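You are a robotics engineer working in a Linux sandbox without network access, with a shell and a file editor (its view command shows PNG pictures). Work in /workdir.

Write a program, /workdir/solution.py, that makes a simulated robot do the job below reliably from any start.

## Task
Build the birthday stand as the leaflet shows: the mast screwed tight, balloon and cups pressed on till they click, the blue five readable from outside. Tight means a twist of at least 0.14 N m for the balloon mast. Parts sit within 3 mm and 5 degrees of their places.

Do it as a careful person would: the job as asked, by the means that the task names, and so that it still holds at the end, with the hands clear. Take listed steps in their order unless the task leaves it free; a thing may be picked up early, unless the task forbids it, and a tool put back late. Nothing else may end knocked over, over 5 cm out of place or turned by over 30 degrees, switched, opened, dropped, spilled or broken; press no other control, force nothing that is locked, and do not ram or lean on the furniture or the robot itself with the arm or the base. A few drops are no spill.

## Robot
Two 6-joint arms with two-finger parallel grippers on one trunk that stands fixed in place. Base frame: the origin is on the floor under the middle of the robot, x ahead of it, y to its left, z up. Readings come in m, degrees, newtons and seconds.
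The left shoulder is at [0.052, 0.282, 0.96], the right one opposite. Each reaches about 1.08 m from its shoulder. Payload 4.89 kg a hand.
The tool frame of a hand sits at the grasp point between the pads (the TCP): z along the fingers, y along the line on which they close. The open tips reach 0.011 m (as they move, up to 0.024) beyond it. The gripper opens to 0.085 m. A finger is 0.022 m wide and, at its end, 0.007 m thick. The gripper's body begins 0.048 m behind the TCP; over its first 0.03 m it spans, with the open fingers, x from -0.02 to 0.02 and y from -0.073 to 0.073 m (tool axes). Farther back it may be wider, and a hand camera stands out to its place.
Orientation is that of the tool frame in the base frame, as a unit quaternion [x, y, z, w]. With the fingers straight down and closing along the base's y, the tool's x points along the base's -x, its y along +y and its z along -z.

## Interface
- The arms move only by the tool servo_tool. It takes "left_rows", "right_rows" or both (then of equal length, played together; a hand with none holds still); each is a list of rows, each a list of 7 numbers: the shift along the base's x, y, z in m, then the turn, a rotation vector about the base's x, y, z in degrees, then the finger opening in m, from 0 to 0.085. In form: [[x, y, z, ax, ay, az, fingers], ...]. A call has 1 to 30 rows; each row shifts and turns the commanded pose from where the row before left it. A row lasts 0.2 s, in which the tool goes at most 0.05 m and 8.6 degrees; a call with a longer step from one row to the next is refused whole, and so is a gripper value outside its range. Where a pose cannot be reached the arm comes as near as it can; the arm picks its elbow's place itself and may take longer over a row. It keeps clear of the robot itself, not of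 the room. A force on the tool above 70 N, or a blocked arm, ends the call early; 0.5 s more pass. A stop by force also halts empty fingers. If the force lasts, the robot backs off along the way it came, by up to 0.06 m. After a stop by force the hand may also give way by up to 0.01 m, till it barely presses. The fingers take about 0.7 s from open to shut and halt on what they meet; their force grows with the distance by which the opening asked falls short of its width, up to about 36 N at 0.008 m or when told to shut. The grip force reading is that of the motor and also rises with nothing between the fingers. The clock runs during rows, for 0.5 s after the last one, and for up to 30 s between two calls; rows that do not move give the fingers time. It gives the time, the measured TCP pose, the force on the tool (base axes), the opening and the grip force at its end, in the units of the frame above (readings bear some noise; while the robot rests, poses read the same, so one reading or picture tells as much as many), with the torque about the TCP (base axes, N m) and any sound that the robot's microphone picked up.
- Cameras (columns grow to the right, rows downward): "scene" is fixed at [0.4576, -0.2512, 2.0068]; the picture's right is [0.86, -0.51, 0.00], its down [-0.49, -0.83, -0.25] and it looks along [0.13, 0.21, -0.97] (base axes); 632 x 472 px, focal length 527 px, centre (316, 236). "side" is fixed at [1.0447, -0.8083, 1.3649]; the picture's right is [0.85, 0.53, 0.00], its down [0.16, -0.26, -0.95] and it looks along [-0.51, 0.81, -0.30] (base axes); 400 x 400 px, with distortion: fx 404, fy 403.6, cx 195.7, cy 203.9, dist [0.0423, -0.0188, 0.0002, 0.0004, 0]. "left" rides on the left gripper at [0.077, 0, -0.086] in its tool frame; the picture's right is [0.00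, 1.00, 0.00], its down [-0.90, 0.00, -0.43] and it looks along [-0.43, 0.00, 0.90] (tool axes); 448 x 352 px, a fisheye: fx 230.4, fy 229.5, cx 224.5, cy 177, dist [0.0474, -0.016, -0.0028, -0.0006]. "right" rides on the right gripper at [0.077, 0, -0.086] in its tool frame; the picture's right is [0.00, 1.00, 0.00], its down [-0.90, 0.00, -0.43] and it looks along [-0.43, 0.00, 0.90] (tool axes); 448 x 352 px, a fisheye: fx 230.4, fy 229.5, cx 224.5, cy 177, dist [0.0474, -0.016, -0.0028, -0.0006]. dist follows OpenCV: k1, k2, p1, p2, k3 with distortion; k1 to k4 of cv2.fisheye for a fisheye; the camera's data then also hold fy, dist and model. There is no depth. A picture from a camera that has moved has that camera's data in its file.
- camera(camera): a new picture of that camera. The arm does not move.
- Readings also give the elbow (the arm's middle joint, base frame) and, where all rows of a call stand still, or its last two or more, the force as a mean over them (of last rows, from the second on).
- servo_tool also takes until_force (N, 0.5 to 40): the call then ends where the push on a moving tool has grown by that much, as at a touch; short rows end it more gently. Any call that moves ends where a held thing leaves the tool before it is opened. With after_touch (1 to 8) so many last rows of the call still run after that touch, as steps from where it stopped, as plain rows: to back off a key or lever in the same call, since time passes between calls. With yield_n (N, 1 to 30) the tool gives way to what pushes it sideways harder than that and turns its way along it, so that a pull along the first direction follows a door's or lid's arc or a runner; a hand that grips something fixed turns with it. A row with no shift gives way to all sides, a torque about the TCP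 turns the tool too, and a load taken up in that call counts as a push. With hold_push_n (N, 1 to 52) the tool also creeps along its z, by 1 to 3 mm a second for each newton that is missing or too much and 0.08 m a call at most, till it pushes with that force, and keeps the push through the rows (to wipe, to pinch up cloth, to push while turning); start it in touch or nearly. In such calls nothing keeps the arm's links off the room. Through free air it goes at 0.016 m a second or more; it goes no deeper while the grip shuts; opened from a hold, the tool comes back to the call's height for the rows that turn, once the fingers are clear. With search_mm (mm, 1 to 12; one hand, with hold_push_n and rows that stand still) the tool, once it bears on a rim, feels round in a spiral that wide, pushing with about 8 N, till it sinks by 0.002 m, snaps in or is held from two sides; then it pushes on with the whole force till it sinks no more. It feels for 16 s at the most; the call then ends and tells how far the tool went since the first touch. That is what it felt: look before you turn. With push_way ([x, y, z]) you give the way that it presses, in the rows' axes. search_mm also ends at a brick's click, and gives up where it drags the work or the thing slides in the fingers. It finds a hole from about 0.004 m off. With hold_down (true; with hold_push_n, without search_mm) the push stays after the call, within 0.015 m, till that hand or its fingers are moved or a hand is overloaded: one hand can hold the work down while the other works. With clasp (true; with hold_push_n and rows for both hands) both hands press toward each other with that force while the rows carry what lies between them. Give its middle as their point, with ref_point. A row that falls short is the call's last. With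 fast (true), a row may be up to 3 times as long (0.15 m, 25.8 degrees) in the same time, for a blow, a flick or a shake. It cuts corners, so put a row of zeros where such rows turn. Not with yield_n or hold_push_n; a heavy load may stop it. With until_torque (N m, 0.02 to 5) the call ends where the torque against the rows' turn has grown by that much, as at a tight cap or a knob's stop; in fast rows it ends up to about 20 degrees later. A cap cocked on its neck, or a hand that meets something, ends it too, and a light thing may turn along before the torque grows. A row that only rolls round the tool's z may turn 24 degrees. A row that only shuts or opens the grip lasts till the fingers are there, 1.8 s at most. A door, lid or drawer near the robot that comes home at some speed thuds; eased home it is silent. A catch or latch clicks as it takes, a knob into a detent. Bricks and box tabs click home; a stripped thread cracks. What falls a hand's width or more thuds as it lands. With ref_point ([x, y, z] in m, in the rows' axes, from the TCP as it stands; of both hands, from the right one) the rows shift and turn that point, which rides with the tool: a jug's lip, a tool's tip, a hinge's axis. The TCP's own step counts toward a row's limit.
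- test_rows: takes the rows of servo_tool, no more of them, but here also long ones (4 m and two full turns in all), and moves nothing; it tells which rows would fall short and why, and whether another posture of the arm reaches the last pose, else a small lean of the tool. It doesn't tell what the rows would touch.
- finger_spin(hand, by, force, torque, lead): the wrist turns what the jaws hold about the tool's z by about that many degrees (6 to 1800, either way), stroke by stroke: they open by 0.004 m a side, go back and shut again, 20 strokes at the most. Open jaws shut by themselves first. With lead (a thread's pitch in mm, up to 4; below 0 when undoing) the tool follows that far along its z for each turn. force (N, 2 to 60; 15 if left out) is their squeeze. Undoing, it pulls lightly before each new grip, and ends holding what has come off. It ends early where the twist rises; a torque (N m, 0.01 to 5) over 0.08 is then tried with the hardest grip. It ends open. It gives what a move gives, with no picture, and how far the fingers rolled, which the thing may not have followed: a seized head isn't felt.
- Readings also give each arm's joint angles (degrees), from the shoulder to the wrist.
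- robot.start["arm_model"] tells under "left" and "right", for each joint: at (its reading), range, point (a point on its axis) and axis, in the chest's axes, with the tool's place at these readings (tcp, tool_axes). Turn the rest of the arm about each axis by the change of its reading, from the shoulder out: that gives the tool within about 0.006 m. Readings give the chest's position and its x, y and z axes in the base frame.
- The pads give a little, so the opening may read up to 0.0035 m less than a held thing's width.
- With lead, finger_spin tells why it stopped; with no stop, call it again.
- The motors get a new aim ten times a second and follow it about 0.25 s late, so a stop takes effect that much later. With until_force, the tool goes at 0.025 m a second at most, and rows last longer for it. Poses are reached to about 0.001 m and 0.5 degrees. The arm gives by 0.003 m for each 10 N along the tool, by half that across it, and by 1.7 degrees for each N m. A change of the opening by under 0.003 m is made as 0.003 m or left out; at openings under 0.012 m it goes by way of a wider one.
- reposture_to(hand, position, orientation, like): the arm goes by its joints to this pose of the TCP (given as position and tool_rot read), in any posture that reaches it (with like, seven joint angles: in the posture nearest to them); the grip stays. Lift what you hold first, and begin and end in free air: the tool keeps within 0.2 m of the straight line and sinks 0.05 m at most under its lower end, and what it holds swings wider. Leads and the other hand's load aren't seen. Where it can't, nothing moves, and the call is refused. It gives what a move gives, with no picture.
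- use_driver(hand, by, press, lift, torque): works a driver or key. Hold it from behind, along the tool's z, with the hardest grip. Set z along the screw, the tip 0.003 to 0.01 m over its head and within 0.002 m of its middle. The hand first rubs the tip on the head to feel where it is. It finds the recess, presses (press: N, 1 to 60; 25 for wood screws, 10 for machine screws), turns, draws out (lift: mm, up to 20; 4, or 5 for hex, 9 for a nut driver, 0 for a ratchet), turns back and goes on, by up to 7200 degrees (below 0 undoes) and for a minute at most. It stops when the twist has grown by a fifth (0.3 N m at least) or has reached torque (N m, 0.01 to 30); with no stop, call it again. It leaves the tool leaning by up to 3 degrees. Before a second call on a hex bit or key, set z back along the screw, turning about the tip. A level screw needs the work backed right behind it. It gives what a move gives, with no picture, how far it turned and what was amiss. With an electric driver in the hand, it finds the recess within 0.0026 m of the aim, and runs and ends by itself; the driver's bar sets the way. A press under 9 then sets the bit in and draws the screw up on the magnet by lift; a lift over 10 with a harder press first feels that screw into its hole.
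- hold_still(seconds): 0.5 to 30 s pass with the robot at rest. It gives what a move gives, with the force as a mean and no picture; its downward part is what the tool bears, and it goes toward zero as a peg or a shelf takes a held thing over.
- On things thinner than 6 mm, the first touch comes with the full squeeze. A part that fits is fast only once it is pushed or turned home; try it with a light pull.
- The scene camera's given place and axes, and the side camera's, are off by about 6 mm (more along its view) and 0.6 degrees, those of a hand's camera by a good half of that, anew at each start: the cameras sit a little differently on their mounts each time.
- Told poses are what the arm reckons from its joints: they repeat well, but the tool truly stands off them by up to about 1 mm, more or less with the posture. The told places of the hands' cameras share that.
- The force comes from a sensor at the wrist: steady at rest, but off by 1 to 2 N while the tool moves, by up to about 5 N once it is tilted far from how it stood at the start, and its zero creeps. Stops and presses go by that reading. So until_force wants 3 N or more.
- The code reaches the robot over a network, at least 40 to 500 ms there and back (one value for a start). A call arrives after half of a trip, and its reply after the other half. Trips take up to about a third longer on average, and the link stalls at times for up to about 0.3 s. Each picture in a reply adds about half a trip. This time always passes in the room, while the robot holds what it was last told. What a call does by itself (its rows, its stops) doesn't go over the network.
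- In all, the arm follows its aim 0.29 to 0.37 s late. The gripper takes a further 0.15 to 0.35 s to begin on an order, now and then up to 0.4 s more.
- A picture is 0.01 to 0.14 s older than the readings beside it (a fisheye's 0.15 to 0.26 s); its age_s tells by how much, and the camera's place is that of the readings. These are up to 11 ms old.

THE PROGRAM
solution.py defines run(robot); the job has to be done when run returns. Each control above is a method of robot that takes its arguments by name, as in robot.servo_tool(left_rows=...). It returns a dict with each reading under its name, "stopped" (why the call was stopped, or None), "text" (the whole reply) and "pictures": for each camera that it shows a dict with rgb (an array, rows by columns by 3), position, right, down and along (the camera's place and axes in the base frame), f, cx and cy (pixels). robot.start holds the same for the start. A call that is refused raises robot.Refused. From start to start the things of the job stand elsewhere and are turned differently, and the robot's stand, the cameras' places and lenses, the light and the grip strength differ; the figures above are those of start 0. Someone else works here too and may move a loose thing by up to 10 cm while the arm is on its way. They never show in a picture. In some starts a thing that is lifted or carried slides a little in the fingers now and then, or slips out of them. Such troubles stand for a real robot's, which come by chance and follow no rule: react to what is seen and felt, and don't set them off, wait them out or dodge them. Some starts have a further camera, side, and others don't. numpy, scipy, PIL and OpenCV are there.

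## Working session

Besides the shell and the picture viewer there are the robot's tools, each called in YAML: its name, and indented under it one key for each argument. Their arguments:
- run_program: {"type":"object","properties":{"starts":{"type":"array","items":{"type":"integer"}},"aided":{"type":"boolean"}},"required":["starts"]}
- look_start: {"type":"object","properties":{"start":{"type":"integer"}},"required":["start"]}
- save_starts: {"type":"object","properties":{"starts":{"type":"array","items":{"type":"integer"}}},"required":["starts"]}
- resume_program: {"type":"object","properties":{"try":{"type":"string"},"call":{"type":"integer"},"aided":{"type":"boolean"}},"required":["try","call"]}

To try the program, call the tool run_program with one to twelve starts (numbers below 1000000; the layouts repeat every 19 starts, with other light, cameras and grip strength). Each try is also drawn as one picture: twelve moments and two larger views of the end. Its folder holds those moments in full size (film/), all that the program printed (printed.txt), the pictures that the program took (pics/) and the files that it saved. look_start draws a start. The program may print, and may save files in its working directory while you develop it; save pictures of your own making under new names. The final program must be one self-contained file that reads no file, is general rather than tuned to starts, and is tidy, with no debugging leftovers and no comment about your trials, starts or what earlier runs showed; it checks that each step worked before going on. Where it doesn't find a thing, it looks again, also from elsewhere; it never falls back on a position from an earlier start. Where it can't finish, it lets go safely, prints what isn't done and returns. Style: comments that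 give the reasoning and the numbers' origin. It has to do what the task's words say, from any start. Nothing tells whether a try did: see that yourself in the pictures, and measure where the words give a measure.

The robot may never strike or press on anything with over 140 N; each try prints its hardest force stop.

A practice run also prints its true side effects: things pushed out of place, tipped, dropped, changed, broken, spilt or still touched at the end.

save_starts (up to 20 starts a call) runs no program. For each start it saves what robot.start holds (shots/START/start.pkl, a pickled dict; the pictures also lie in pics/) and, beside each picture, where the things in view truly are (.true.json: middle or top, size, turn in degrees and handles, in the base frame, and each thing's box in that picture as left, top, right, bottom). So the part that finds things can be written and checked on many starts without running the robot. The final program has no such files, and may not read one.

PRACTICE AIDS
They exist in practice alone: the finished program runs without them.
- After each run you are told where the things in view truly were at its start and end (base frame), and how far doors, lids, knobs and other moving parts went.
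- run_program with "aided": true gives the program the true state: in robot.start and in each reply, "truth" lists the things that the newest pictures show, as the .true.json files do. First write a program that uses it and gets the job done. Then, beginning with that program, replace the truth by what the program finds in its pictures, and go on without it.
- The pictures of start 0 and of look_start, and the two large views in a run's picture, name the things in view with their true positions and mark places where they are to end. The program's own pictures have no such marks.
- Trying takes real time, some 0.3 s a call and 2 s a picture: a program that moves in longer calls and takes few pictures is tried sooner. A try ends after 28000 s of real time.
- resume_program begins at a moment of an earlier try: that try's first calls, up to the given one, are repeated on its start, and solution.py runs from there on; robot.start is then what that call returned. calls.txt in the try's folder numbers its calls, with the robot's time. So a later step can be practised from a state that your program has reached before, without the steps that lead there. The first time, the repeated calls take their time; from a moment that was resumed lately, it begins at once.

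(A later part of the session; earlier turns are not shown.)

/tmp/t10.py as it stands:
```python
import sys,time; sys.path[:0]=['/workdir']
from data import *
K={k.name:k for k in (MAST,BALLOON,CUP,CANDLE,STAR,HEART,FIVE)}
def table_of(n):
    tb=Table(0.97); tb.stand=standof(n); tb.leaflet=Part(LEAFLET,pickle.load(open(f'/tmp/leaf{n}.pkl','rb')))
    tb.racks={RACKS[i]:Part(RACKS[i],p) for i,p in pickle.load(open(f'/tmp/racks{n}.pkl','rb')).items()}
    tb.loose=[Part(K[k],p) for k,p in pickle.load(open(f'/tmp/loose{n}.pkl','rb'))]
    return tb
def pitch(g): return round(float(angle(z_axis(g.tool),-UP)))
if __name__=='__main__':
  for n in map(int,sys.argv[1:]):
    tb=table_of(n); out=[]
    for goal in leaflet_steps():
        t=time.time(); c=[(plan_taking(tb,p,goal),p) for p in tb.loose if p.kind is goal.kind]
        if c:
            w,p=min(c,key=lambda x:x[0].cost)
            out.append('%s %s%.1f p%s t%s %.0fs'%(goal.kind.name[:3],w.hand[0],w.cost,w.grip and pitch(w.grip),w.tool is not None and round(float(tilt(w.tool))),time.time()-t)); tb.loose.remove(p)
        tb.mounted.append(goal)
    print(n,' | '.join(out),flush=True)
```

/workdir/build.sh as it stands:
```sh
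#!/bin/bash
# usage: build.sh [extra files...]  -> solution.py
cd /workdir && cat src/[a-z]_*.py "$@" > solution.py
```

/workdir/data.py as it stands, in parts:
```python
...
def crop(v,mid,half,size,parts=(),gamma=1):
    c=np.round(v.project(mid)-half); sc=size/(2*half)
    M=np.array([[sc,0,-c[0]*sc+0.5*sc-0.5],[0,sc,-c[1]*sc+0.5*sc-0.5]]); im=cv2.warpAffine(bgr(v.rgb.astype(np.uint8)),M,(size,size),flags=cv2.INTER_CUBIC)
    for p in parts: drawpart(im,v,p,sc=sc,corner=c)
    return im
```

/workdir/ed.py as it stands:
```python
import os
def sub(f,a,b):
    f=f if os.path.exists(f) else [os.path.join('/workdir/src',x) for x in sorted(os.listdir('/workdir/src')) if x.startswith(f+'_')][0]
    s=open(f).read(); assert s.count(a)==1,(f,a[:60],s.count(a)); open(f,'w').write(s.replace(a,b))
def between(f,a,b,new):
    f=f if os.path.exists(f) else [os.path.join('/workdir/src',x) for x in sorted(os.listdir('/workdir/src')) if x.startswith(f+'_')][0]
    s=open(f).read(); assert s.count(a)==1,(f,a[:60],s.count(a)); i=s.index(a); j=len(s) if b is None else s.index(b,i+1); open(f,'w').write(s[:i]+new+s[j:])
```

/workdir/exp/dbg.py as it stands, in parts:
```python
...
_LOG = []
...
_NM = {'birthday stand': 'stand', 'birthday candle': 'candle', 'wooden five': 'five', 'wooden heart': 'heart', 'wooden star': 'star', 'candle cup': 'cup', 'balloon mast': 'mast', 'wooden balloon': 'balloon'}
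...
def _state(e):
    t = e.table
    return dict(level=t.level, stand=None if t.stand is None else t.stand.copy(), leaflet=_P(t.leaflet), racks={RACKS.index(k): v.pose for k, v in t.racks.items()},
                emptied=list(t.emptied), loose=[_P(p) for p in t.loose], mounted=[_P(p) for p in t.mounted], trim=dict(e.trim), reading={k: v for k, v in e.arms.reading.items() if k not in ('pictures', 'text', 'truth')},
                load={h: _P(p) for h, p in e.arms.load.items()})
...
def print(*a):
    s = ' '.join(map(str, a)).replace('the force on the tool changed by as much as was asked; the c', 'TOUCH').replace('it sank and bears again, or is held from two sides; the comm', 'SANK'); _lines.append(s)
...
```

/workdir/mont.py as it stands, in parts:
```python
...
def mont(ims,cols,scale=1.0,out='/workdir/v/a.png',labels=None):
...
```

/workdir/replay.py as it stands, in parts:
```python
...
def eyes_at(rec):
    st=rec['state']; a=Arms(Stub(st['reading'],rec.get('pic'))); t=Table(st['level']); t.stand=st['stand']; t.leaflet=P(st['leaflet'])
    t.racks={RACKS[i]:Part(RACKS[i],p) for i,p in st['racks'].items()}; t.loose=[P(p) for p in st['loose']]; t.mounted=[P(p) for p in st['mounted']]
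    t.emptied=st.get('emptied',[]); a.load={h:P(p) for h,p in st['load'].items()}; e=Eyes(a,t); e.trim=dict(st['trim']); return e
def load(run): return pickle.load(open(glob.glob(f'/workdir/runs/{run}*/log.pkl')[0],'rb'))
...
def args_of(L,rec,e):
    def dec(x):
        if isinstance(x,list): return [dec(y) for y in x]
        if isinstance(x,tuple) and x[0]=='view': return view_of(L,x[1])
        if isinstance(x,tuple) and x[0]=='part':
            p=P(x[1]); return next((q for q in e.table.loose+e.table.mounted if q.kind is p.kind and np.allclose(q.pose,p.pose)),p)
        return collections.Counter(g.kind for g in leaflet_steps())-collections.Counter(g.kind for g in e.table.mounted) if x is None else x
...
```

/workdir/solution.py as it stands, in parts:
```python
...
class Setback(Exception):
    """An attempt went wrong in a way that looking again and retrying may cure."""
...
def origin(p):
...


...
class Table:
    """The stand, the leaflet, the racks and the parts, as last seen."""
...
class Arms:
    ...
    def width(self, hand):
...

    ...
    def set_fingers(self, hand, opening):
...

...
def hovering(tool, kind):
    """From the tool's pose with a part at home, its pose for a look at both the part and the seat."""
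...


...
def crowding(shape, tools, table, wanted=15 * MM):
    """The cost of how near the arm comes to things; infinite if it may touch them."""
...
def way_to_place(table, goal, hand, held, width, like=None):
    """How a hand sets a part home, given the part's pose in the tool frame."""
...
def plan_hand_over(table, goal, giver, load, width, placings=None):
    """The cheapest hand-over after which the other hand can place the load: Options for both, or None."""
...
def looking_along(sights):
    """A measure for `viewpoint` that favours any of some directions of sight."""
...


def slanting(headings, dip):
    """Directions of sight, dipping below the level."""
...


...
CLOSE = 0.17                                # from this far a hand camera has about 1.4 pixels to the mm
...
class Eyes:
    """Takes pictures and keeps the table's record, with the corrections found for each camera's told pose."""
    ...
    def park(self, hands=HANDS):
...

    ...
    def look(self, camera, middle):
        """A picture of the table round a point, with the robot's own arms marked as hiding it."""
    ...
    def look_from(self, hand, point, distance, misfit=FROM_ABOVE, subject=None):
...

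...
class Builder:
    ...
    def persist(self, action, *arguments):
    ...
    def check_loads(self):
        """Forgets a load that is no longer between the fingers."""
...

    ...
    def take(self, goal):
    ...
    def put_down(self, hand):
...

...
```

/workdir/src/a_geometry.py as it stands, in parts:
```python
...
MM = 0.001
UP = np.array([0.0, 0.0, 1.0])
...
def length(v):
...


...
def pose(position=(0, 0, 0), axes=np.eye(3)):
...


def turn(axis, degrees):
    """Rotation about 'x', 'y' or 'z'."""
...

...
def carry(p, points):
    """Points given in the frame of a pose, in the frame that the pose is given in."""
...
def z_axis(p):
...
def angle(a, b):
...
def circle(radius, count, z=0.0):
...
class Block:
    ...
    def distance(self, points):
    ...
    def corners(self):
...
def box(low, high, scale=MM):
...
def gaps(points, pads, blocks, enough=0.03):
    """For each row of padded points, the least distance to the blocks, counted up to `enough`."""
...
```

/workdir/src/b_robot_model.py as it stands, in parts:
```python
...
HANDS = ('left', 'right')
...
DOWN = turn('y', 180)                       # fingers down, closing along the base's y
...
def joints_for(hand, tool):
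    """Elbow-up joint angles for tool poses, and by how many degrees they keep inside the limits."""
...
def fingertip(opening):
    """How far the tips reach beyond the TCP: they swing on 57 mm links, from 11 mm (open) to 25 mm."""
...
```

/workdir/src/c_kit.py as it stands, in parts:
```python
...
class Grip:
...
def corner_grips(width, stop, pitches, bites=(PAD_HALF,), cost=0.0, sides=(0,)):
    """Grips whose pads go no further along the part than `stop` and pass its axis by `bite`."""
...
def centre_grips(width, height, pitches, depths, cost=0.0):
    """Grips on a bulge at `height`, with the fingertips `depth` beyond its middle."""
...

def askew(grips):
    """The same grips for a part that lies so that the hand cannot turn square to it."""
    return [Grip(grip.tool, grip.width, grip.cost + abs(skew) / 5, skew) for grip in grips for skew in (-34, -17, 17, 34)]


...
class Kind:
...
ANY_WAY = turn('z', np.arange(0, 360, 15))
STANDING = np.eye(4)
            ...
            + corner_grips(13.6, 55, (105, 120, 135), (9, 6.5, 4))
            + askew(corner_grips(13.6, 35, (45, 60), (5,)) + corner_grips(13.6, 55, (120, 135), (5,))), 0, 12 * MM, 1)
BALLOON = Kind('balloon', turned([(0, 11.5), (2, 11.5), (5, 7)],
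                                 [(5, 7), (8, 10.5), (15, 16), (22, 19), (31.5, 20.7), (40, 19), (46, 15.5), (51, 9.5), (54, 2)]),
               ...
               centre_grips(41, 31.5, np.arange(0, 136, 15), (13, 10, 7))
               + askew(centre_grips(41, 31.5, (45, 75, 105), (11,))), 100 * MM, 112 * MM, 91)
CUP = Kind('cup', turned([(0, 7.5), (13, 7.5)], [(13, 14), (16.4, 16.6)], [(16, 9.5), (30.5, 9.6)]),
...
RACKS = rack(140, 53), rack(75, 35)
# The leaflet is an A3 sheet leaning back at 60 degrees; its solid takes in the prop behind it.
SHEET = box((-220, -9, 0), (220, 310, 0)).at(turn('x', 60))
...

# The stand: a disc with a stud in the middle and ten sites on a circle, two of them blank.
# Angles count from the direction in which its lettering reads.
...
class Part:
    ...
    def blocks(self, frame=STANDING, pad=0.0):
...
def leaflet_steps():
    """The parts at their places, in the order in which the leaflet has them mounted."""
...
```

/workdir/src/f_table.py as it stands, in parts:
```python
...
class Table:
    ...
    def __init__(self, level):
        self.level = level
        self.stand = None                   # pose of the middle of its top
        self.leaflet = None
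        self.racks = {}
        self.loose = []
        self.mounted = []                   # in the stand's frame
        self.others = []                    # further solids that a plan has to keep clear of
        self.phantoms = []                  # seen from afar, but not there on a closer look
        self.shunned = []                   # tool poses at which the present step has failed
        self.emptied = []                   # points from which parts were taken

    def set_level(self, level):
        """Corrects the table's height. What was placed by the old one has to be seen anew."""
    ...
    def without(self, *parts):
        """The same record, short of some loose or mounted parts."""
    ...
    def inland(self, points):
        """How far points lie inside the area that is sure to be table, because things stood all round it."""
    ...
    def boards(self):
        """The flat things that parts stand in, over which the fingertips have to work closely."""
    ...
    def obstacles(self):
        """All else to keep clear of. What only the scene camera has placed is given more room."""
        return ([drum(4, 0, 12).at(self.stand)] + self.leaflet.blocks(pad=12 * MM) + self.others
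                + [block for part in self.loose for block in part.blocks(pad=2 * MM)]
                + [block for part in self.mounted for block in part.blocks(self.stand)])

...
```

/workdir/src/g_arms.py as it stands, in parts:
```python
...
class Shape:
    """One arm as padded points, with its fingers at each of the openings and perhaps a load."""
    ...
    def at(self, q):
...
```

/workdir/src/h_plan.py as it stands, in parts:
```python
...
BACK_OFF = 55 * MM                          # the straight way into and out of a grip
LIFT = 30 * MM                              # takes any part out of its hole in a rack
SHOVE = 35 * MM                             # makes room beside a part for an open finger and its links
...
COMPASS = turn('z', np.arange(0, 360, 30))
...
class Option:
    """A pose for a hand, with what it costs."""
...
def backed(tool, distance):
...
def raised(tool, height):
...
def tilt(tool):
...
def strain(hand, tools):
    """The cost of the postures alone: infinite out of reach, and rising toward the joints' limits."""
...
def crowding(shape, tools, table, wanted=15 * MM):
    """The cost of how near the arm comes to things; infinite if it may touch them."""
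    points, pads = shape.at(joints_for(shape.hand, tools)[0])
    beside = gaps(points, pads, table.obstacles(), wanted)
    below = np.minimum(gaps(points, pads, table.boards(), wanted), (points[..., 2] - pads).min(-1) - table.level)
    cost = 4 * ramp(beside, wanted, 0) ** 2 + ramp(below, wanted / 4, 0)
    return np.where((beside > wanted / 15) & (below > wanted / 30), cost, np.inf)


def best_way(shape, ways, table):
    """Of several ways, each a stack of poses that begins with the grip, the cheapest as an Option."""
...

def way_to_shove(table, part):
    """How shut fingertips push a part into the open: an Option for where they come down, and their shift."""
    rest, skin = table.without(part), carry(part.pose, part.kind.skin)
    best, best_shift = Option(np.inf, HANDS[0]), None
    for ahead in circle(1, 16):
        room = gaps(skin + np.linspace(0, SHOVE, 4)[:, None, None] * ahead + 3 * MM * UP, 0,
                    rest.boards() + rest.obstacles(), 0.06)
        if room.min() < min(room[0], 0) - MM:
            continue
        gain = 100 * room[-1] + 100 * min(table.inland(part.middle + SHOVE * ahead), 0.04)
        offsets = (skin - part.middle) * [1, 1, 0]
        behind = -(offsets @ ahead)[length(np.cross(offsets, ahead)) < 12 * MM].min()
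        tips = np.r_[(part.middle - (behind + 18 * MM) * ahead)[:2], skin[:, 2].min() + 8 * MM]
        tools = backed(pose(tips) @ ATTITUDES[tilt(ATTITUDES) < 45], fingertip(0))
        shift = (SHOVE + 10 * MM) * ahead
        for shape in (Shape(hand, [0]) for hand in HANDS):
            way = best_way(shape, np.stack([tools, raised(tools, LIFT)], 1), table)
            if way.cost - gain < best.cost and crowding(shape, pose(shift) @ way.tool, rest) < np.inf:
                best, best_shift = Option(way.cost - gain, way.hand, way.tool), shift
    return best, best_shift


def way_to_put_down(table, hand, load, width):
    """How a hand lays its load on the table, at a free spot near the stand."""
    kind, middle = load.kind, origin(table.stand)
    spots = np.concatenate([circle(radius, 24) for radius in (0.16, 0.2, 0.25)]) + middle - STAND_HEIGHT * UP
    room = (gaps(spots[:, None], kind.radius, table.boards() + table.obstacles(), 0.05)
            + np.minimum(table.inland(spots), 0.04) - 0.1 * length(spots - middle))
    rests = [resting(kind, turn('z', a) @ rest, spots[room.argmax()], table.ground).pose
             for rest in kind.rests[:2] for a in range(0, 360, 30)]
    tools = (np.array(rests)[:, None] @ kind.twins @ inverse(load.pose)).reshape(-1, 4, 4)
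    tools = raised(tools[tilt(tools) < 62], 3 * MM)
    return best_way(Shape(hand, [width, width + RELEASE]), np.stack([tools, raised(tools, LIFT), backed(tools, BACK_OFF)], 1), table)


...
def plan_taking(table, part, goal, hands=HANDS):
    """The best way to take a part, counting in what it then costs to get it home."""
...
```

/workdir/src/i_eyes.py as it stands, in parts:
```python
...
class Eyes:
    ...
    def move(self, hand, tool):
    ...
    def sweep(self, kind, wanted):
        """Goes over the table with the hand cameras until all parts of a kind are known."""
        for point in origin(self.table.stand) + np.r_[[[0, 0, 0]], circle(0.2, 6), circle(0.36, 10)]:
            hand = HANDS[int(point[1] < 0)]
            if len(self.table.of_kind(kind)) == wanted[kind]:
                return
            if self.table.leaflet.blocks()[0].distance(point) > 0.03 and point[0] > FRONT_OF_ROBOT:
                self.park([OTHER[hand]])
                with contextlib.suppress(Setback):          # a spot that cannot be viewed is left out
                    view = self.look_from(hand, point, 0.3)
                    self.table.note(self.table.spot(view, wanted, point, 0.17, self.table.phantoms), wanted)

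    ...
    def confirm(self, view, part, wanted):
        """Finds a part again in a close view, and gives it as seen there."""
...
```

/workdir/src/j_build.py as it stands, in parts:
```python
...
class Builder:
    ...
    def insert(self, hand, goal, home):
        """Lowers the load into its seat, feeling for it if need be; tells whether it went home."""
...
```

View /workdir/v/a.png

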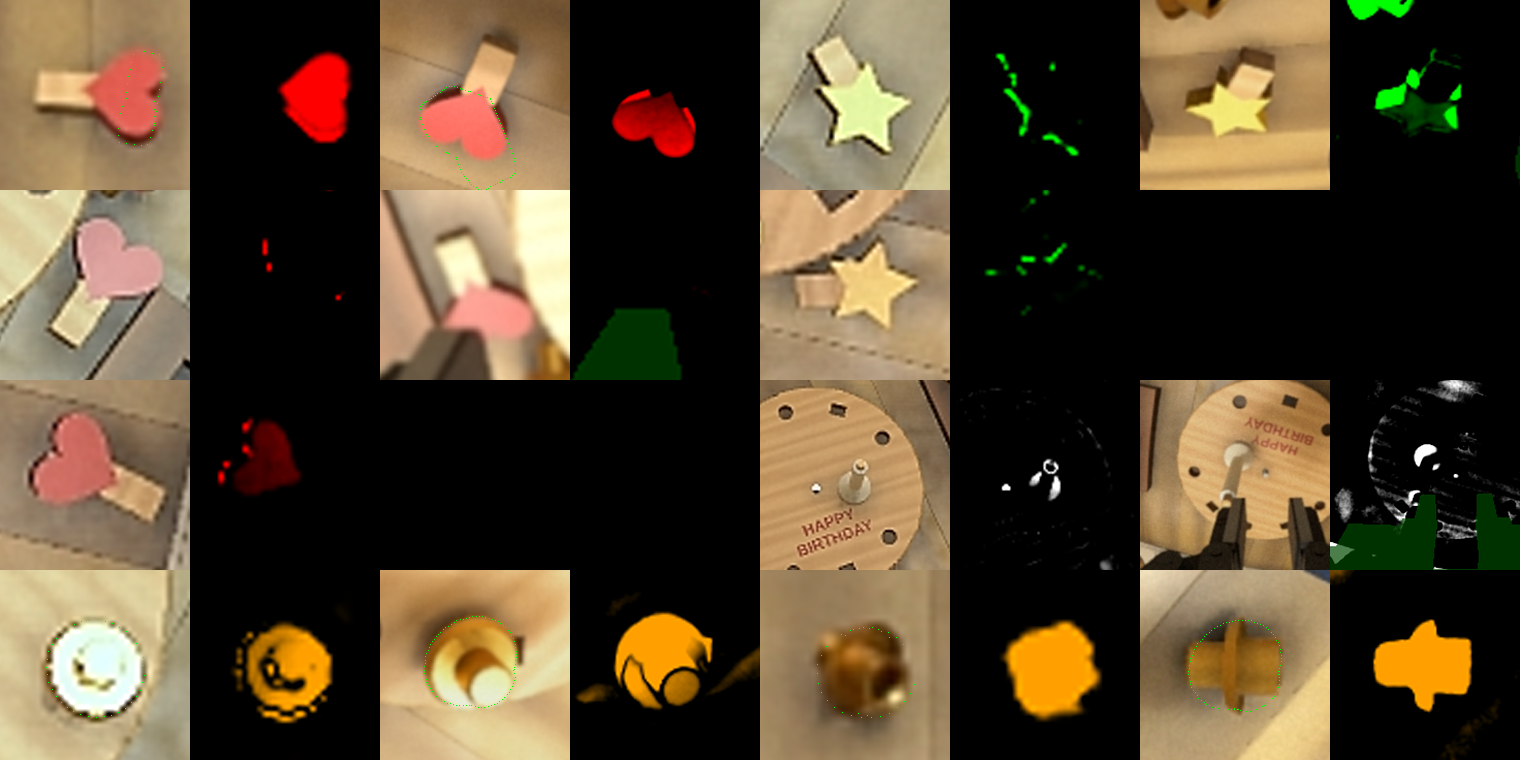

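```bash
cd /workdir; cat > /tmp/e9.py <<'E'
import sys; sys.path.insert(0,'/workdir')
from ed import *
sub('c','''def askew(grips):''','''def end_grips(size, past):
    """Grips on the two ends of a part, for one that lies with its side against something."""
    tools = pose((past * MM, 0, size / 2 * MM)) @ turn('y', -90) @ DOWN @ pose((0, 0, -fingertip(size * MM)))
    return [Grip(tool, size * MM, 3.0) for tool in tools @ turn('z', [90, -90])]


def askew(grips):''')
sub('c','''            + askew(corner_grips(13.6, 35, (45, 60), (5,)) + corner_grips(13.6, 55, (120, 135), (5,))), 0, 12 * MM, 1)''',
'''            + askew(corner_grips(13.6, 35, (45, 60), (5,)) + corner_grips(13.6, 55, (120, 135), (5,)))
            + centre_grips(34, 7, (60, 90, 120, 140), (9,), 2), 0, 12 * MM, 1)''')
sub('c','''               + askew(centre_grips(41, 31.5, (45, 75, 105), (11,))), 100 * MM, 112 * MM, 91)''',
'''               + askew(centre_grips(41, 31.5, (45, 75, 105), (11,))) + end_grips(54, 10), 100 * MM, 112 * MM, 91)''')
between('c','# The leaflet is an A3','# The stand: a disc','''# The leaflet is an A3 sheet leaning back at 60 degrees. Its second solid takes in the prop behind it
# and leaves more room higher up, where an error in the lean tells.
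SHEET = box((-220, -9, 0), (220, 310, 0)).at(turn('x', 60))
LEAFLET = Kind('leaflet', [box((-210, 0, 0), (210, 300, 0)).at(turn('x', 60)).corners()],
               [block.at(turn('x', 60)) for block in (box((-210, 0, -3), (210, 300, 0)), box((-216, 70, -150), (216, 306, 6)))],
               turn('z', [0]), [STANDING])

''')
sub('f','self.leaflet.blocks(pad=12 * MM)','self.leaflet.blocks(pad=6 * MM)')
sub('i','self.table.leaflet.blocks()[0].distance(point) > 0.03','gaps(point[None], 0, self.table.leaflet.blocks(), 0.05) > 0.03')
E
python3 /tmp/e9.py; for a in "021_start25 75" "025_start27 154" "025_start27 228" "025_start25 1743"; do python3 - $a <<'E'
import sys,time; sys.path[:0]=['/workdir']
from replay import *
L=load(sys.argv[1]); r=[r for r in L if r['what']=='confirm' and r['n']==int(sys.argv[2])][0]
e=eyes_at(r); a=args_of(L,r,e); part=e.confirm(*a); t=e.table
goal=[g for g in leaflet_steps() if g.kind is part.kind][0]
t0=time.time(); w=plan_taking(t,part,goal); print(part.kind.name,w.cost,w.hand,w.grip and (w.grip.width,w.grip.skew),round(time.time()-t0,1),end=' | ')
t0=time.time(); w,s=way_to_shove(t,part); print('shove',w.cost,w.hand,s,round(time.time()-t0,1))
E
done
```

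```text
mast inf left None 1.7 | shove 2.9569602344116963 right [-0.042  0.017  0.   ] 1.3
balloon inf left None 3.9 | shove inf left None 1.2
balloon inf left None 3.3 | shove -4.2893097541918745 left [ 0.032 -0.032  0.   ] 1.5
five inf left None 0.1 | shove -1.3903686525983852 left [ 0.032 -0.032  0.   ] 5.9
```

```bash
cd /workdir; cat > /tmp/t22.py <<'E'
"""why no grip: t22.py RUN confirmcall -> the best few grips by clearance"""
import sys,time; sys.path[:0]=['/workdir']
from replay import *
def why(t,part,top=6):
  res=[]; tt=t.without(part)
  for hand in HANDS:
    for g in part.kind.grips:
      tools=part.pose@part.kind.twins@g.approach; tools=tools[tilt(tools)<62]
      if g.skew and part.pose[2,2]>.5: continue
      for tool in tools:
        ways=np.array([backed(tool,d) for d in np.linspace(0,BACK_OFF,4)]+[raised(tool,LIFT)])
        if strain(hand,ways).max()<np.inf:
          sh=Shape(hand,[g.width,g.width+0.01+32*MM*np.tan(np.radians(abs(g.skew)))]); P_,pads=sh.at(joints_for(hand,ways)[0])
          tb=((P_[...,2]-pads).min()-t.level)*1000; ob=gaps(P_,pads,tt.obstacles()).min()*1000; bo=gaps(P_,pads,tt.boards()).min()*1000
          res.append((min(ob,tb,bo),hand,g.width*1000,angle(z_axis(g.tool),-UP),g.skew,carry(g.tool,(0,0,fingertip(g.width)))[2]*1000,tilt(tool),tb,ob,bo,gaps(P_,pads,tt.leaflet.blocks(pad=.006)).min()*1000))
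  seen=set()
  for x in sorted(res)[::-1]:
    if x[2:5] not in seen and len(seen)<top: seen.add(x[2:5]); print('  %.1f %s w%.0f pitch %.0f skew %d h %.0f tilt %.0f table %.1f obst %.1f boards %.1f leaf %.1f'%x)
if __name__=='__main__':
  ims=[]
  for arg in sys.argv[1:]:
    run,n=arg.split(':'); L=load(run); r=[r for r in L if r['what']=='confirm' and r['n']==int(n)][0]
    e=eyes_at(r); a=args_of(L,r,e); part=e.confirm(*a); t=e.table; print(arg,part.kind.name,part.middle,z_axis(part.pose)); why(t,part)
    ims.append(crop(a[0],part.middle,110,380,[part,t.leaflet]))
  mont(ims,4,1)
E
python3 /tmp/t22.py 021_start25:75 025_start27:154 025_start27:228 025_start25:1743
```

```text
021_start25:75 mast [0.925 0.004 0.983] [-0.907  0.402 -0.122]
  0.0 left w14 pitch 60 skew 0 h 43 tilt 47 table 0.1 obst 0.0 boards 30.0 leaf 0.0
  -0.4 right w14 pitch 75 skew 0 h 44 tilt 37 table -0.1 obst -0.4 boards 30.0 leaf -0.4
  -1.0 right w14 pitch 90 skew 0 h 44 tilt 31 table -0.2 obst -1.0 boards 30.0 leaf -1.0
  -1.1 right w14 pitch 105 skew 0 h 44 tilt 45 table -1.1 obst 1.2 boards 30.0 leaf 4.1
  -4.4 left w14 pitch 60 skew 34 h 45 tilt 41 table -4.4 obst 2.6 boards 30.0 leaf 2.6
  -4.4 right w14 pitch 60 skew 17 h 45 tilt 41 table -1.6 obst -4.4 boards 30.0 leaf -4.4
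025_start27:154 balloon [ 0.921 -0.03   0.991] [-0.406 -0.894  0.191]
  0.2 right w41 pitch 75 skew 0 h 30 tilt 29 table 0.2 obst 0.6 boards 30.0 leaf 12.8
  -0.6 right w41 pitch 75 skew 34 h 29 tilt 23 table -0.6 obst 2.8 boards 30.0 leaf 10.5
  -3.6 right w41 pitch 45 skew 17 h 24 tilt 34 table -3.2 obst -3.6 boards 30.0 leaf 16.4
  -4.5 right w41 pitch 45 skew 34 h 24 tilt 25 table 1.7 obst -4.5 boards 30.0 leaf 16.4
  -5.8 right w41 pitch 75 skew -17 h 29 tilt 25 table -1.4 obst -5.8 boards 30.0 leaf 8.8
  -6.9 right w41 pitch 75 skew 17 h 29 tilt 34 table -6.9 obst -0.8 boards 30.0 leaf 17.8
025_start27:228 balloon [ 0.91  -0.028  0.991] [ 0.154 -0.97   0.191]
  -3.3 right w41 pitch 105 skew 0 h 33 tilt 39 table -3.3 obst 2.5 boards 30.0 leaf 8.8
  -4.6 left w41 pitch 105 skew 34 h 34 tilt 32 table -4.6 obst -1.0 boards 30.0 leaf -1.0
  -4.7 right w41 pitch 120 skew 0 h 35 tilt 50 table -4.7 obst -2.1 boards 30.0 leaf -2.1
  -6.7 right w41 pitch 105 skew 17 h 34 tilt 36 table -6.7 obst 11.3 boards 30.0 leaf 14.1
  -6.9 right w41 pitch 75 skew 34 h 29 tilt 23 table -0.6 obst -6.9 boards 30.0 leaf 19.5
  -7.5 right w41 pitch 45 skew -34 h 24 tilt 29 table -0.8 obst -7.5 boards 30.0 leaf 8.0
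025_start25:1743 five [ 0.516 -0.144  0.975] [-0.973 -0.231 -0.   ]
  -3.8 right w15 pitch 91 skew 0 h 3 tilt 1 table 1.5 obst 18.9 boards -3.8 leaf 30.0
  -6.8 right w15 pitch 105 skew 0 h 3 tilt 15 table 1.5 obst 10.6 boards -6.8 leaf 30.0
  -8.8 right w15 pitch 120 skew 0 h 4 tilt 30 table 1.5 obst 1.5 boards -8.8 leaf 30.0
  -9.4 right w15 pitch 135 skew 0 h 6 tilt 45 table 1.5 obst -5.7 boards -9.4 leaf 30.0
```

View /workdir/v/a.png

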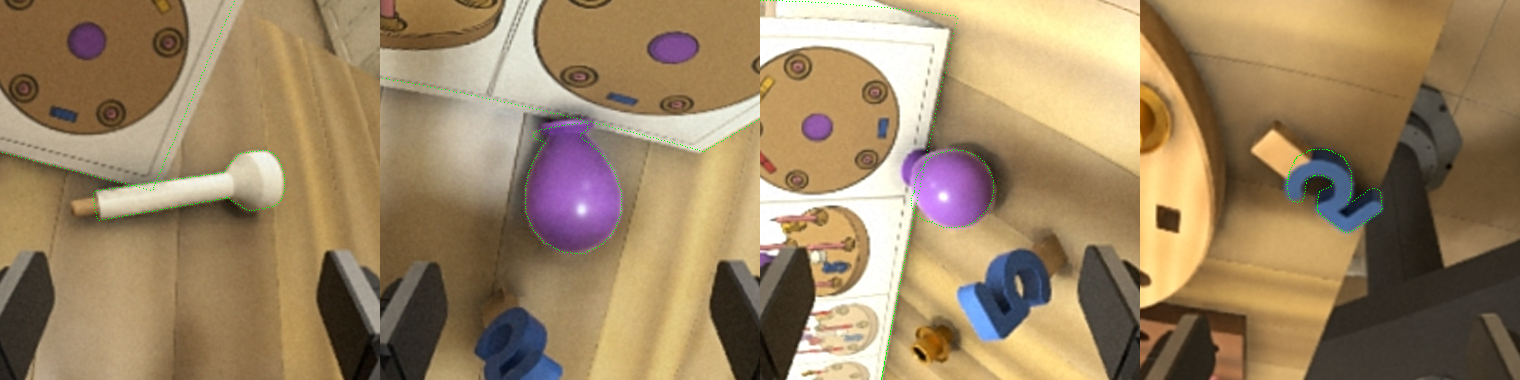

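```bash
cd /workdir; cat > /tmp/e10.py <<'E'
import sys; sys.path.insert(0,'/workdir')
from ed import *
sub('f','''        self.emptied = []                   # points from which parts were taken
''','''        self.emptied = []                   # points from which parts were taken
        self.leeway = 0.0                   # so much of the room kept round loose things is waived in a tight spot
''')
sub('f','self.leaflet.blocks(pad=6 * MM)','self.leaflet.blocks(pad=6 * MM - self.leeway)')
sub('f','part.blocks(pad=2 * MM)]','part.blocks(pad=2 * MM - self.leeway)]')
sub('h','''    below = np.minimum(gaps(points, pads, table.boards(), wanted), (points[..., 2] - pads).min(-1) - table.level)
''','''    below = np.minimum(gaps(points, pads, table.boards(), wanted),
                       (points[..., 2] - pads).min(-1) - table.level + table.leeway / 2)
''')
between('h','def way_to_shove','def way_to_put_down','''def way_to_shove(table, part):
    """How shut fingertips push a part into the open: an Option for where they come down, and their shift."""
    rest, skin = table.without(part), carry(part.pose, part.kind.skin)
    attitudes = (ANY_WAY[:, None, None] @ turn('y', [10, 20, 30, 40])[:, None] @ COMPASS).reshape(-1, 4, 4) @ DOWN
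    moves = []
    for ahead in circle(1, 24):
        room = gaps(skin + np.linspace(0, SHOVE, 4)[:, None, None] * ahead + 3 * MM * UP, 0,
                    rest.boards() + rest.obstacles(), 0.06)
        if room.min() > min(room[0], 0) - 2 * MM:
            moves.append((100 * room[-1] + 100 * min(table.inland(part.middle + SHOVE * ahead), 0.04), ahead))
    best, best_shift = Option(np.inf, HANDS[0]), None
    for gain, ahead in sorted(moves, key=lambda move: -move[0]):
        offsets = (skin - part.middle) * [1, 1, 0]
        behind = -(offsets @ ahead)[length(np.cross(offsets, ahead)) < 12 * MM].min()
        tips = np.r_[(part.middle - (behind + 16 * MM) * ahead)[:2], skin[:, 2].min() + 8 * MM]
        tools, shift = backed(pose(tips) @ attitudes, fingertip(0)), (SHOVE + 8 * MM) * ahead
        if -gain < best.cost and gaps(tips[None], 8 * MM, rest.boards() + rest.obstacles()) > 0:
            for shape in (Shape(hand, [0]) for hand in HANDS):
                way = best_way(shape, np.stack([tools, raised(tools, LIFT), pose(shift) @ tools], 1), rest)
                if way.cost - gain < best.cost:
                    best, best_shift = Option(way.cost - gain, way.hand, way.tool), shift
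    return best, best_shift


''')
E
python3 /tmp/e10.py; cat > /tmp/t23.py <<'E'
import sys,time; sys.path[:0]=['/workdir']
from replay import *
for arg in sys.argv[1:]:
  run,n=arg.split(':'); L=load(run); r=[r for r in L if r['what']=='confirm' and r['n']==int(n)][0]
  e=eyes_at(r); a=args_of(L,r,e); part=e.confirm(*a); t=e.table; t.leeway=0.003
  goal=[g for g in leaflet_steps() if g.kind is part.kind][0]
  t0=time.time(); w=plan_taking(t,part,goal); print(part.kind.name,w.cost,w.hand,w.grip and (w.grip.width,w.grip.skew),round(time.time()-t0,1),end=' | ')
  t0=time.time(); w,s=way_to_shove(t,part); print('shove',w.cost,w.hand,s,round(time.time()-t0,1))
E
python3 /tmp/t23.py 021_start25:75 025_start27:154 025_start27:228 025_start25:1743
```

```text
mast 10.964097455546662 right (0.0136, 0.0) 2.2 | shove -1.0283203150712175 right [-0.042 -0.011  0.   ] 1.6
balloon 7.983336897046358 right (0.041, 0.0) 3.3 | shove -2.412196902283258 right [ 0.021 -0.037  0.   ] 2.9
balloon inf left None 3.1 | shove -5.51442121222595 left [ 0.021 -0.037  0.   ] 1.5
five inf left None 0.1 | shove -1.6153574228173821 left [ 0.037 -0.022  0.   ] 0.0
```

```bash
cd /workdir; cat > /tmp/e11.py <<'E'
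import sys; sys.path.insert(0,'/workdir')
from ed import *
sub('h','''                way = best_way(shape, np.stack([tools, raised(tools, LIFT), pose(shift) @ tools], 1), rest)
                if way.cost - gain < best.cost:
''','''                able = tools[strain(shape.hand, pose(shift) @ tools) < np.inf]
                way = best_way(shape, np.stack([able, raised(able, LIFT)], 1), table)
                if way.cost - gain < best.cost and crowding(shape, pose(shift) @ way.tool, rest) < np.inf:
''')
E
python3 /tmp/e11.py;  python3 /tmp/t23.py 021_start25:75 025_start27:154 025_start27:228 025_start25:1743
cat > exp/slip.py <<'E'

# ---- letting go in mid-move, to imitate a slip ----
def _slip_move(e, hand, tool, share):
    a = e.arms; real = a.play; total = length(origin(a.tool(hand) - tool)); kind = a.load[hand].kind
    def release(steps):
        a.play = real; a.order[hand] = a.width(hand) + 0.012
        real(hand, list(steps) + [np.zeros(6)] * 3); a.set_fingers(hand, 0.0); a.load[hand] = None
        print(f'DROPPED {kind.name} at {origin(a.tool(hand))} share {share:.2f}')
        raise Setback('dropped')
    if share <= 0: release([])
    def play(h, steps, **o):
        left = length(origin(a.tool(h)) + np.cumsum(np.array(steps)[:, :3], 0) - origin(tool))
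        k = np.flatnonzero(left < max(1 - share, 0.02) * total + 0.002)
        if h != hand or not len(k): return real(h, steps, **o)
        k = max(k[0] - 2, 0)
        if k and not real(h, steps[:k], **o): return False
        release(steps[k:k + 4])
    a.play = play
    try:
        _plain_move(e, hand, tool); release([])
    finally:
        a.play = real
_plain_move = Eyes.move
E
cat > exp/collect.py <<'E'

# ---- drops parts and takes pictures of them ----
_spots = []
_of = Table.of_kind
Table.of_kind = lambda t, kind: [p for p in _of(t, kind) if all(length((p.middle - s)[:2]) > 0.03 for s in _spots)]
Eyes.sweep = lambda *a: None
def _build(b):
    b.persist(b.get_bearings)
    e, a, t = b.eyes, b.arms, b.table; spy = a.robot
    rng = np.random.default_rng(int(abs(t.stand[0, 3]) * 1e6)); steps = list(b.undone)
    for i in (0, 1, 2, 3, 4, 5, 7, 8, 9, 10, 12, 14):
        goal = steps[i]; kind = goal.kind; t.shunned = []
        try:
            e.park(); e.look('scene', origin(t.stand)); before = [x['centre'] for x in spy.truth if _NM.get(x['name']) == kind.name]; first = len(_LOG) - 1
            try:
                hand = b.take(goal)
            except Setback as s:
                print('TAKE', s); b.check_loads()
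                if 'left the tool' not in str(s): continue
                hand = None
            if hand:
                way = way_to_place(t, goal, hand, a.load[hand].pose, a.width(hand))
                tool = hovering(way.tool, kind) if way.cost < np.inf else plan_hand_over(t, goal, hand, a.load[hand], a.width(hand))[0].tool
                with contextlib.suppress(Setback): _slip_move(e, hand, tool, rng.uniform(-0.3, 1.0))
                b.check_loads()
                if a.load[hand]: b.put_down(hand)
            e.park(); e.look('scene', origin(t.stand)); second = len(_LOG) - 1
            now = [x for x in spy.truth if _NM.get(x['name']) == kind.name]
            x = max(now, key=lambda x: min(length(np.array(x['centre']) - c) for c in before)); c = np.array(x['centre']); _spots.append(c)
            hand = HANDS[int(c[1] < 0)]; a.set_fingers(hand, 0.085); h0 = rng.uniform(0, 360); close = []
            print('LANDED', kind.name, c, x['tilt'], x['yaw'])
            if c[2] > 0.95:
                for h in (h0, h0 + 90, h0 + 225):
                    with contextlib.suppress(Setback):
                        e.look_from(hand, c, CLOSE, looking_along(slanting(np.array([h, h + 180]), 48))); close.append(len(_LOG) - 1)
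            _LOG.append(dict(what='drop', n=spy.n, kind=kind.name, true=x, before=first, after=second, close=close, state=_state(e)))
        except Exception as s:
            print('FAILED', kind.name, repr(s)[:100]); b.check_loads()
            for h in HANDS:
                if a.load[h]: b.put_down(h)
Builder.build = _build
E
./build.sh exp/dbg.py exp/slip.py exp/collect.py; python3 -c "import ast;ast.parse(open('solution.py').read())"; cat fake.py | head -50; (time python3 /tmp/t10.py 0 3 7) 2>&1 | tail -22
```

```text
mast 10.964097455546662 right (0.0136, 0.0) 2.2 | shove 1.3524548302928299 right [-0.037  0.022  0.   ] 2.1
balloon 7.983336897046358 right (0.041, 0.0) 3.5 | shove -3.1959221834588236 left [ 0.021 -0.037  0.   ] 2.8
balloon inf left None 3.2 | shove -5.377272368970262 left [ 0.021 -0.037  0.   ] 1.7
five inf left None 0.1 | shove -1.5356117105299587 left [ 0.03 -0.03  0.  ] 3.3
"""Kinematic stand-in with flat-shaded pictures, for dry runs: python3 fake.py START"""
import sys,pickle,time
exec(compile(open('/workdir/solution.py').read(),'solution.py','exec'))
import json,glob
K={k.name:k for k in (MAST,BALLOON,CUP,CANDLE,STAR,HEART,FIVE)}
COL=dict(mast=(235,225,200),balloon=(130,60,150),cup=(215,160,30),candle=(215,120,90),star=(220,180,30),heart=(190,40,30),five=(50,90,170))
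class Fake:
    class Refused(Exception): pass
    def __init__(s,n):
        s.start=pickle.load(open(f'/workdir/shots/{n}/start.pkl','rb')); s.r=dict(s.start); s.t=0
        t=[t for f in glob.glob(f'/workdir/shots/{n}/pics/*.true.json') for t in json.load(open(f))['things'] if 'stand' in t['name']][0]
        s.stand=pose(np.r_[t['centre'][:2],0.996])@turn('z',t['yaw']); s.leaf=pickle.load(open(f'/tmp/leaf{n}.pkl','rb'))
        s.racks=[Part(RACKS[i],p) for i,p in pickle.load(open(f'/tmp/racks{n}.pkl','rb')).items()]
        s.parts=[Part(K[k],p) for k,p in pickle.load(open(f'/tmp/loose{n}.pkl','rb'))]; s.held={}; s.hook=lambda *a:None
    def tool(s,h): return pose(s.r[h+'_position'],Rotation.from_quat(s.r[h+'_tool_rot']).as_matrix())
    def camera(s,camera):
        p=dict(s.start['pictures'][camera])
        if camera!='scene':
            c=s.tool(camera)@HAND_CAMERA; p.update(position=origin(c),right=c[:3,0],down=c[:3,1],along=c[:3,2])
        v=View(p); im=np.zeros(v.size+(3,),np.uint8); im[:]=(190,145,90)
        def fill(pts,col):
            if ((pts-origin(v.pose))@z_axis(v.pose)>0.02).all(): cv2.fillConvexPoly(im,cv2.convexHull((v.project(pts)*16).astype(np.int32)),col,cv2.LINE_AA,4)
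        for r in s.racks: fill(r.pieces()[0],(120,75,50))
        fill(carry(s.stand,circle(0.115,60)),(160,120,72))
        for h in HOLES: fill(h.pieces(s.stand)[0],(60,40,25))
        L=s.leaf@turn('x',60); fill(carry(s.leaf,LEAFLET.pieces[0]),(235,225,205))
        for x in np.arange(-0.18,0.19,0.03):
            for y in np.arange(0.03,0.29,0.03): fill(carry(L,circle(0.004,6)+[x,y,0]),(40,40,40))
        for q in sorted(s.parts,key=lambda q:-length(q.middle-origin(v.pose))):
            for pc in q.pieces(): fill(pc,COL[q.kind.name])
        p['rgb']=im; return dict(pictures={camera:p})
    def floor(s,q):
        if q.pose[2,2]>0.9 and length((origin(q.pose)-origin(s.stand))[:2])<0.11: return 0.996+q.kind.seat
        return origin(q.pose)[2]-q.kind.lowest(q.pose)+0.969
    def finger_spin(s,hand,**k):
        s.held.pop(hand,0); s.r=dict(s.r,stopped='the twist at the wrist rose to the torque asked for'); s.r[hand+'_gripper_width']=0.0212; return s.r
    def servo_tool(s,**k):
        s.r=dict(s.r,stopped=None,heard='snap' if k.get('hold_push_n',0)>20 else '')
        for h in HANDS:
            for row in k.get(h+'_rows',[]):
                assert np.linalg.norm(row[:3])<=0.05 and np.linalg.norm(row[3:6])<=8.6 and 0<=row[6]<=0.085,row
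                s.r[h+'_position']=np.array(s.r[h+'_position'])+row[:3]
                s.r[h+'_tool_rot']=(Rotation.from_rotvec(row[3:6],degrees=True)*Rotation.from_quat(s.r[h+'_tool_rot'])).as_quat()
                s.r[h+'_joint angles']=list(joints_for(h,s.tool(h))[0]); s.t+=0.2; T=s.tool(h)
                if row[6]>0: s.held.pop(h,0)
                elif h not in s.held and s.r[h+'_gripper_width']>0:
                    for q in s.parts:
                        if min(b.distance(carry(T,[0,0,0.02])) for b in q.blocks())<0.004: s.held[h]=(q,inverse(T)@q.pose,min(q.kind.grips,key=lambda g:abs(angle(z_axis(g.tool),UP)-angle(z_axis(T),z_axis(q.pose)))).width)
                s.r[h+'_gripper_width']=s.held[h][2] if h in s.held else row[6]
                if h in s.held:
0 mas r5.8 p90 t7 1s | bal r1.6 p45 t34 0s | cup l0.0 p0 t0 1s | cup r0.0 p0 t0 1s | cup l0.0 p0 t0 0s | cup l0.0 p0 t0 0s | sta r4.2 p30 t30 0s | hea r1.7 p40 t40 0s | fiv r1.7 p40 t40 0s | can l0.0 p0 t0 1s | can r0.0 p0 t0 1s | can l0.0 p0 t0 0s | can r0.0 p0 t0 0s | can r0.4 p20 t20 0s
3 mas r6.6 p105 t8 2s | bal r3.7 p75 t15 1s | cup r0.0 p0 t0 2s | cup r0.0 p0 t0 1s | cup l0.0 p0 t0 1s | cup l0.0 p0 t0 0s | cup r0.1 p10 t10 0s | sta r2.7 p30 t30 0s | fiv r1.7 p40 t40 0s | can r0.0 p0 t0 1s | can l0.0 p0 t0 1s | can l0.0 p0 t0 0s | can l0.0 p0 t0 0s | can l0.0 p0 t0 0s
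7 mas l5.6 p75 t22 2s | bal r2.4 p60 t19 0s | cup r0.0 p0 t0 2s | cup l0.0 p0 t0 2s | cup r0.0 p0 t0 2s | cup l0.0 p0 t0 2s | cup r0.9 p0 t0 1s | sta l4.5 p40 t40 0s | hea r2.1 p30 t30 0s | fiv r1.7 p40 t40 0s | can r0.2 p10 t10 1s | can l0.1 p10 t10 1s | can l0.0 p0 t0 0s | can l0.0 p0 t0 0s | can r0.0 p0 t0 0s

real	0m32.742s
user	0m32.601s
sys	0m0.114s
```

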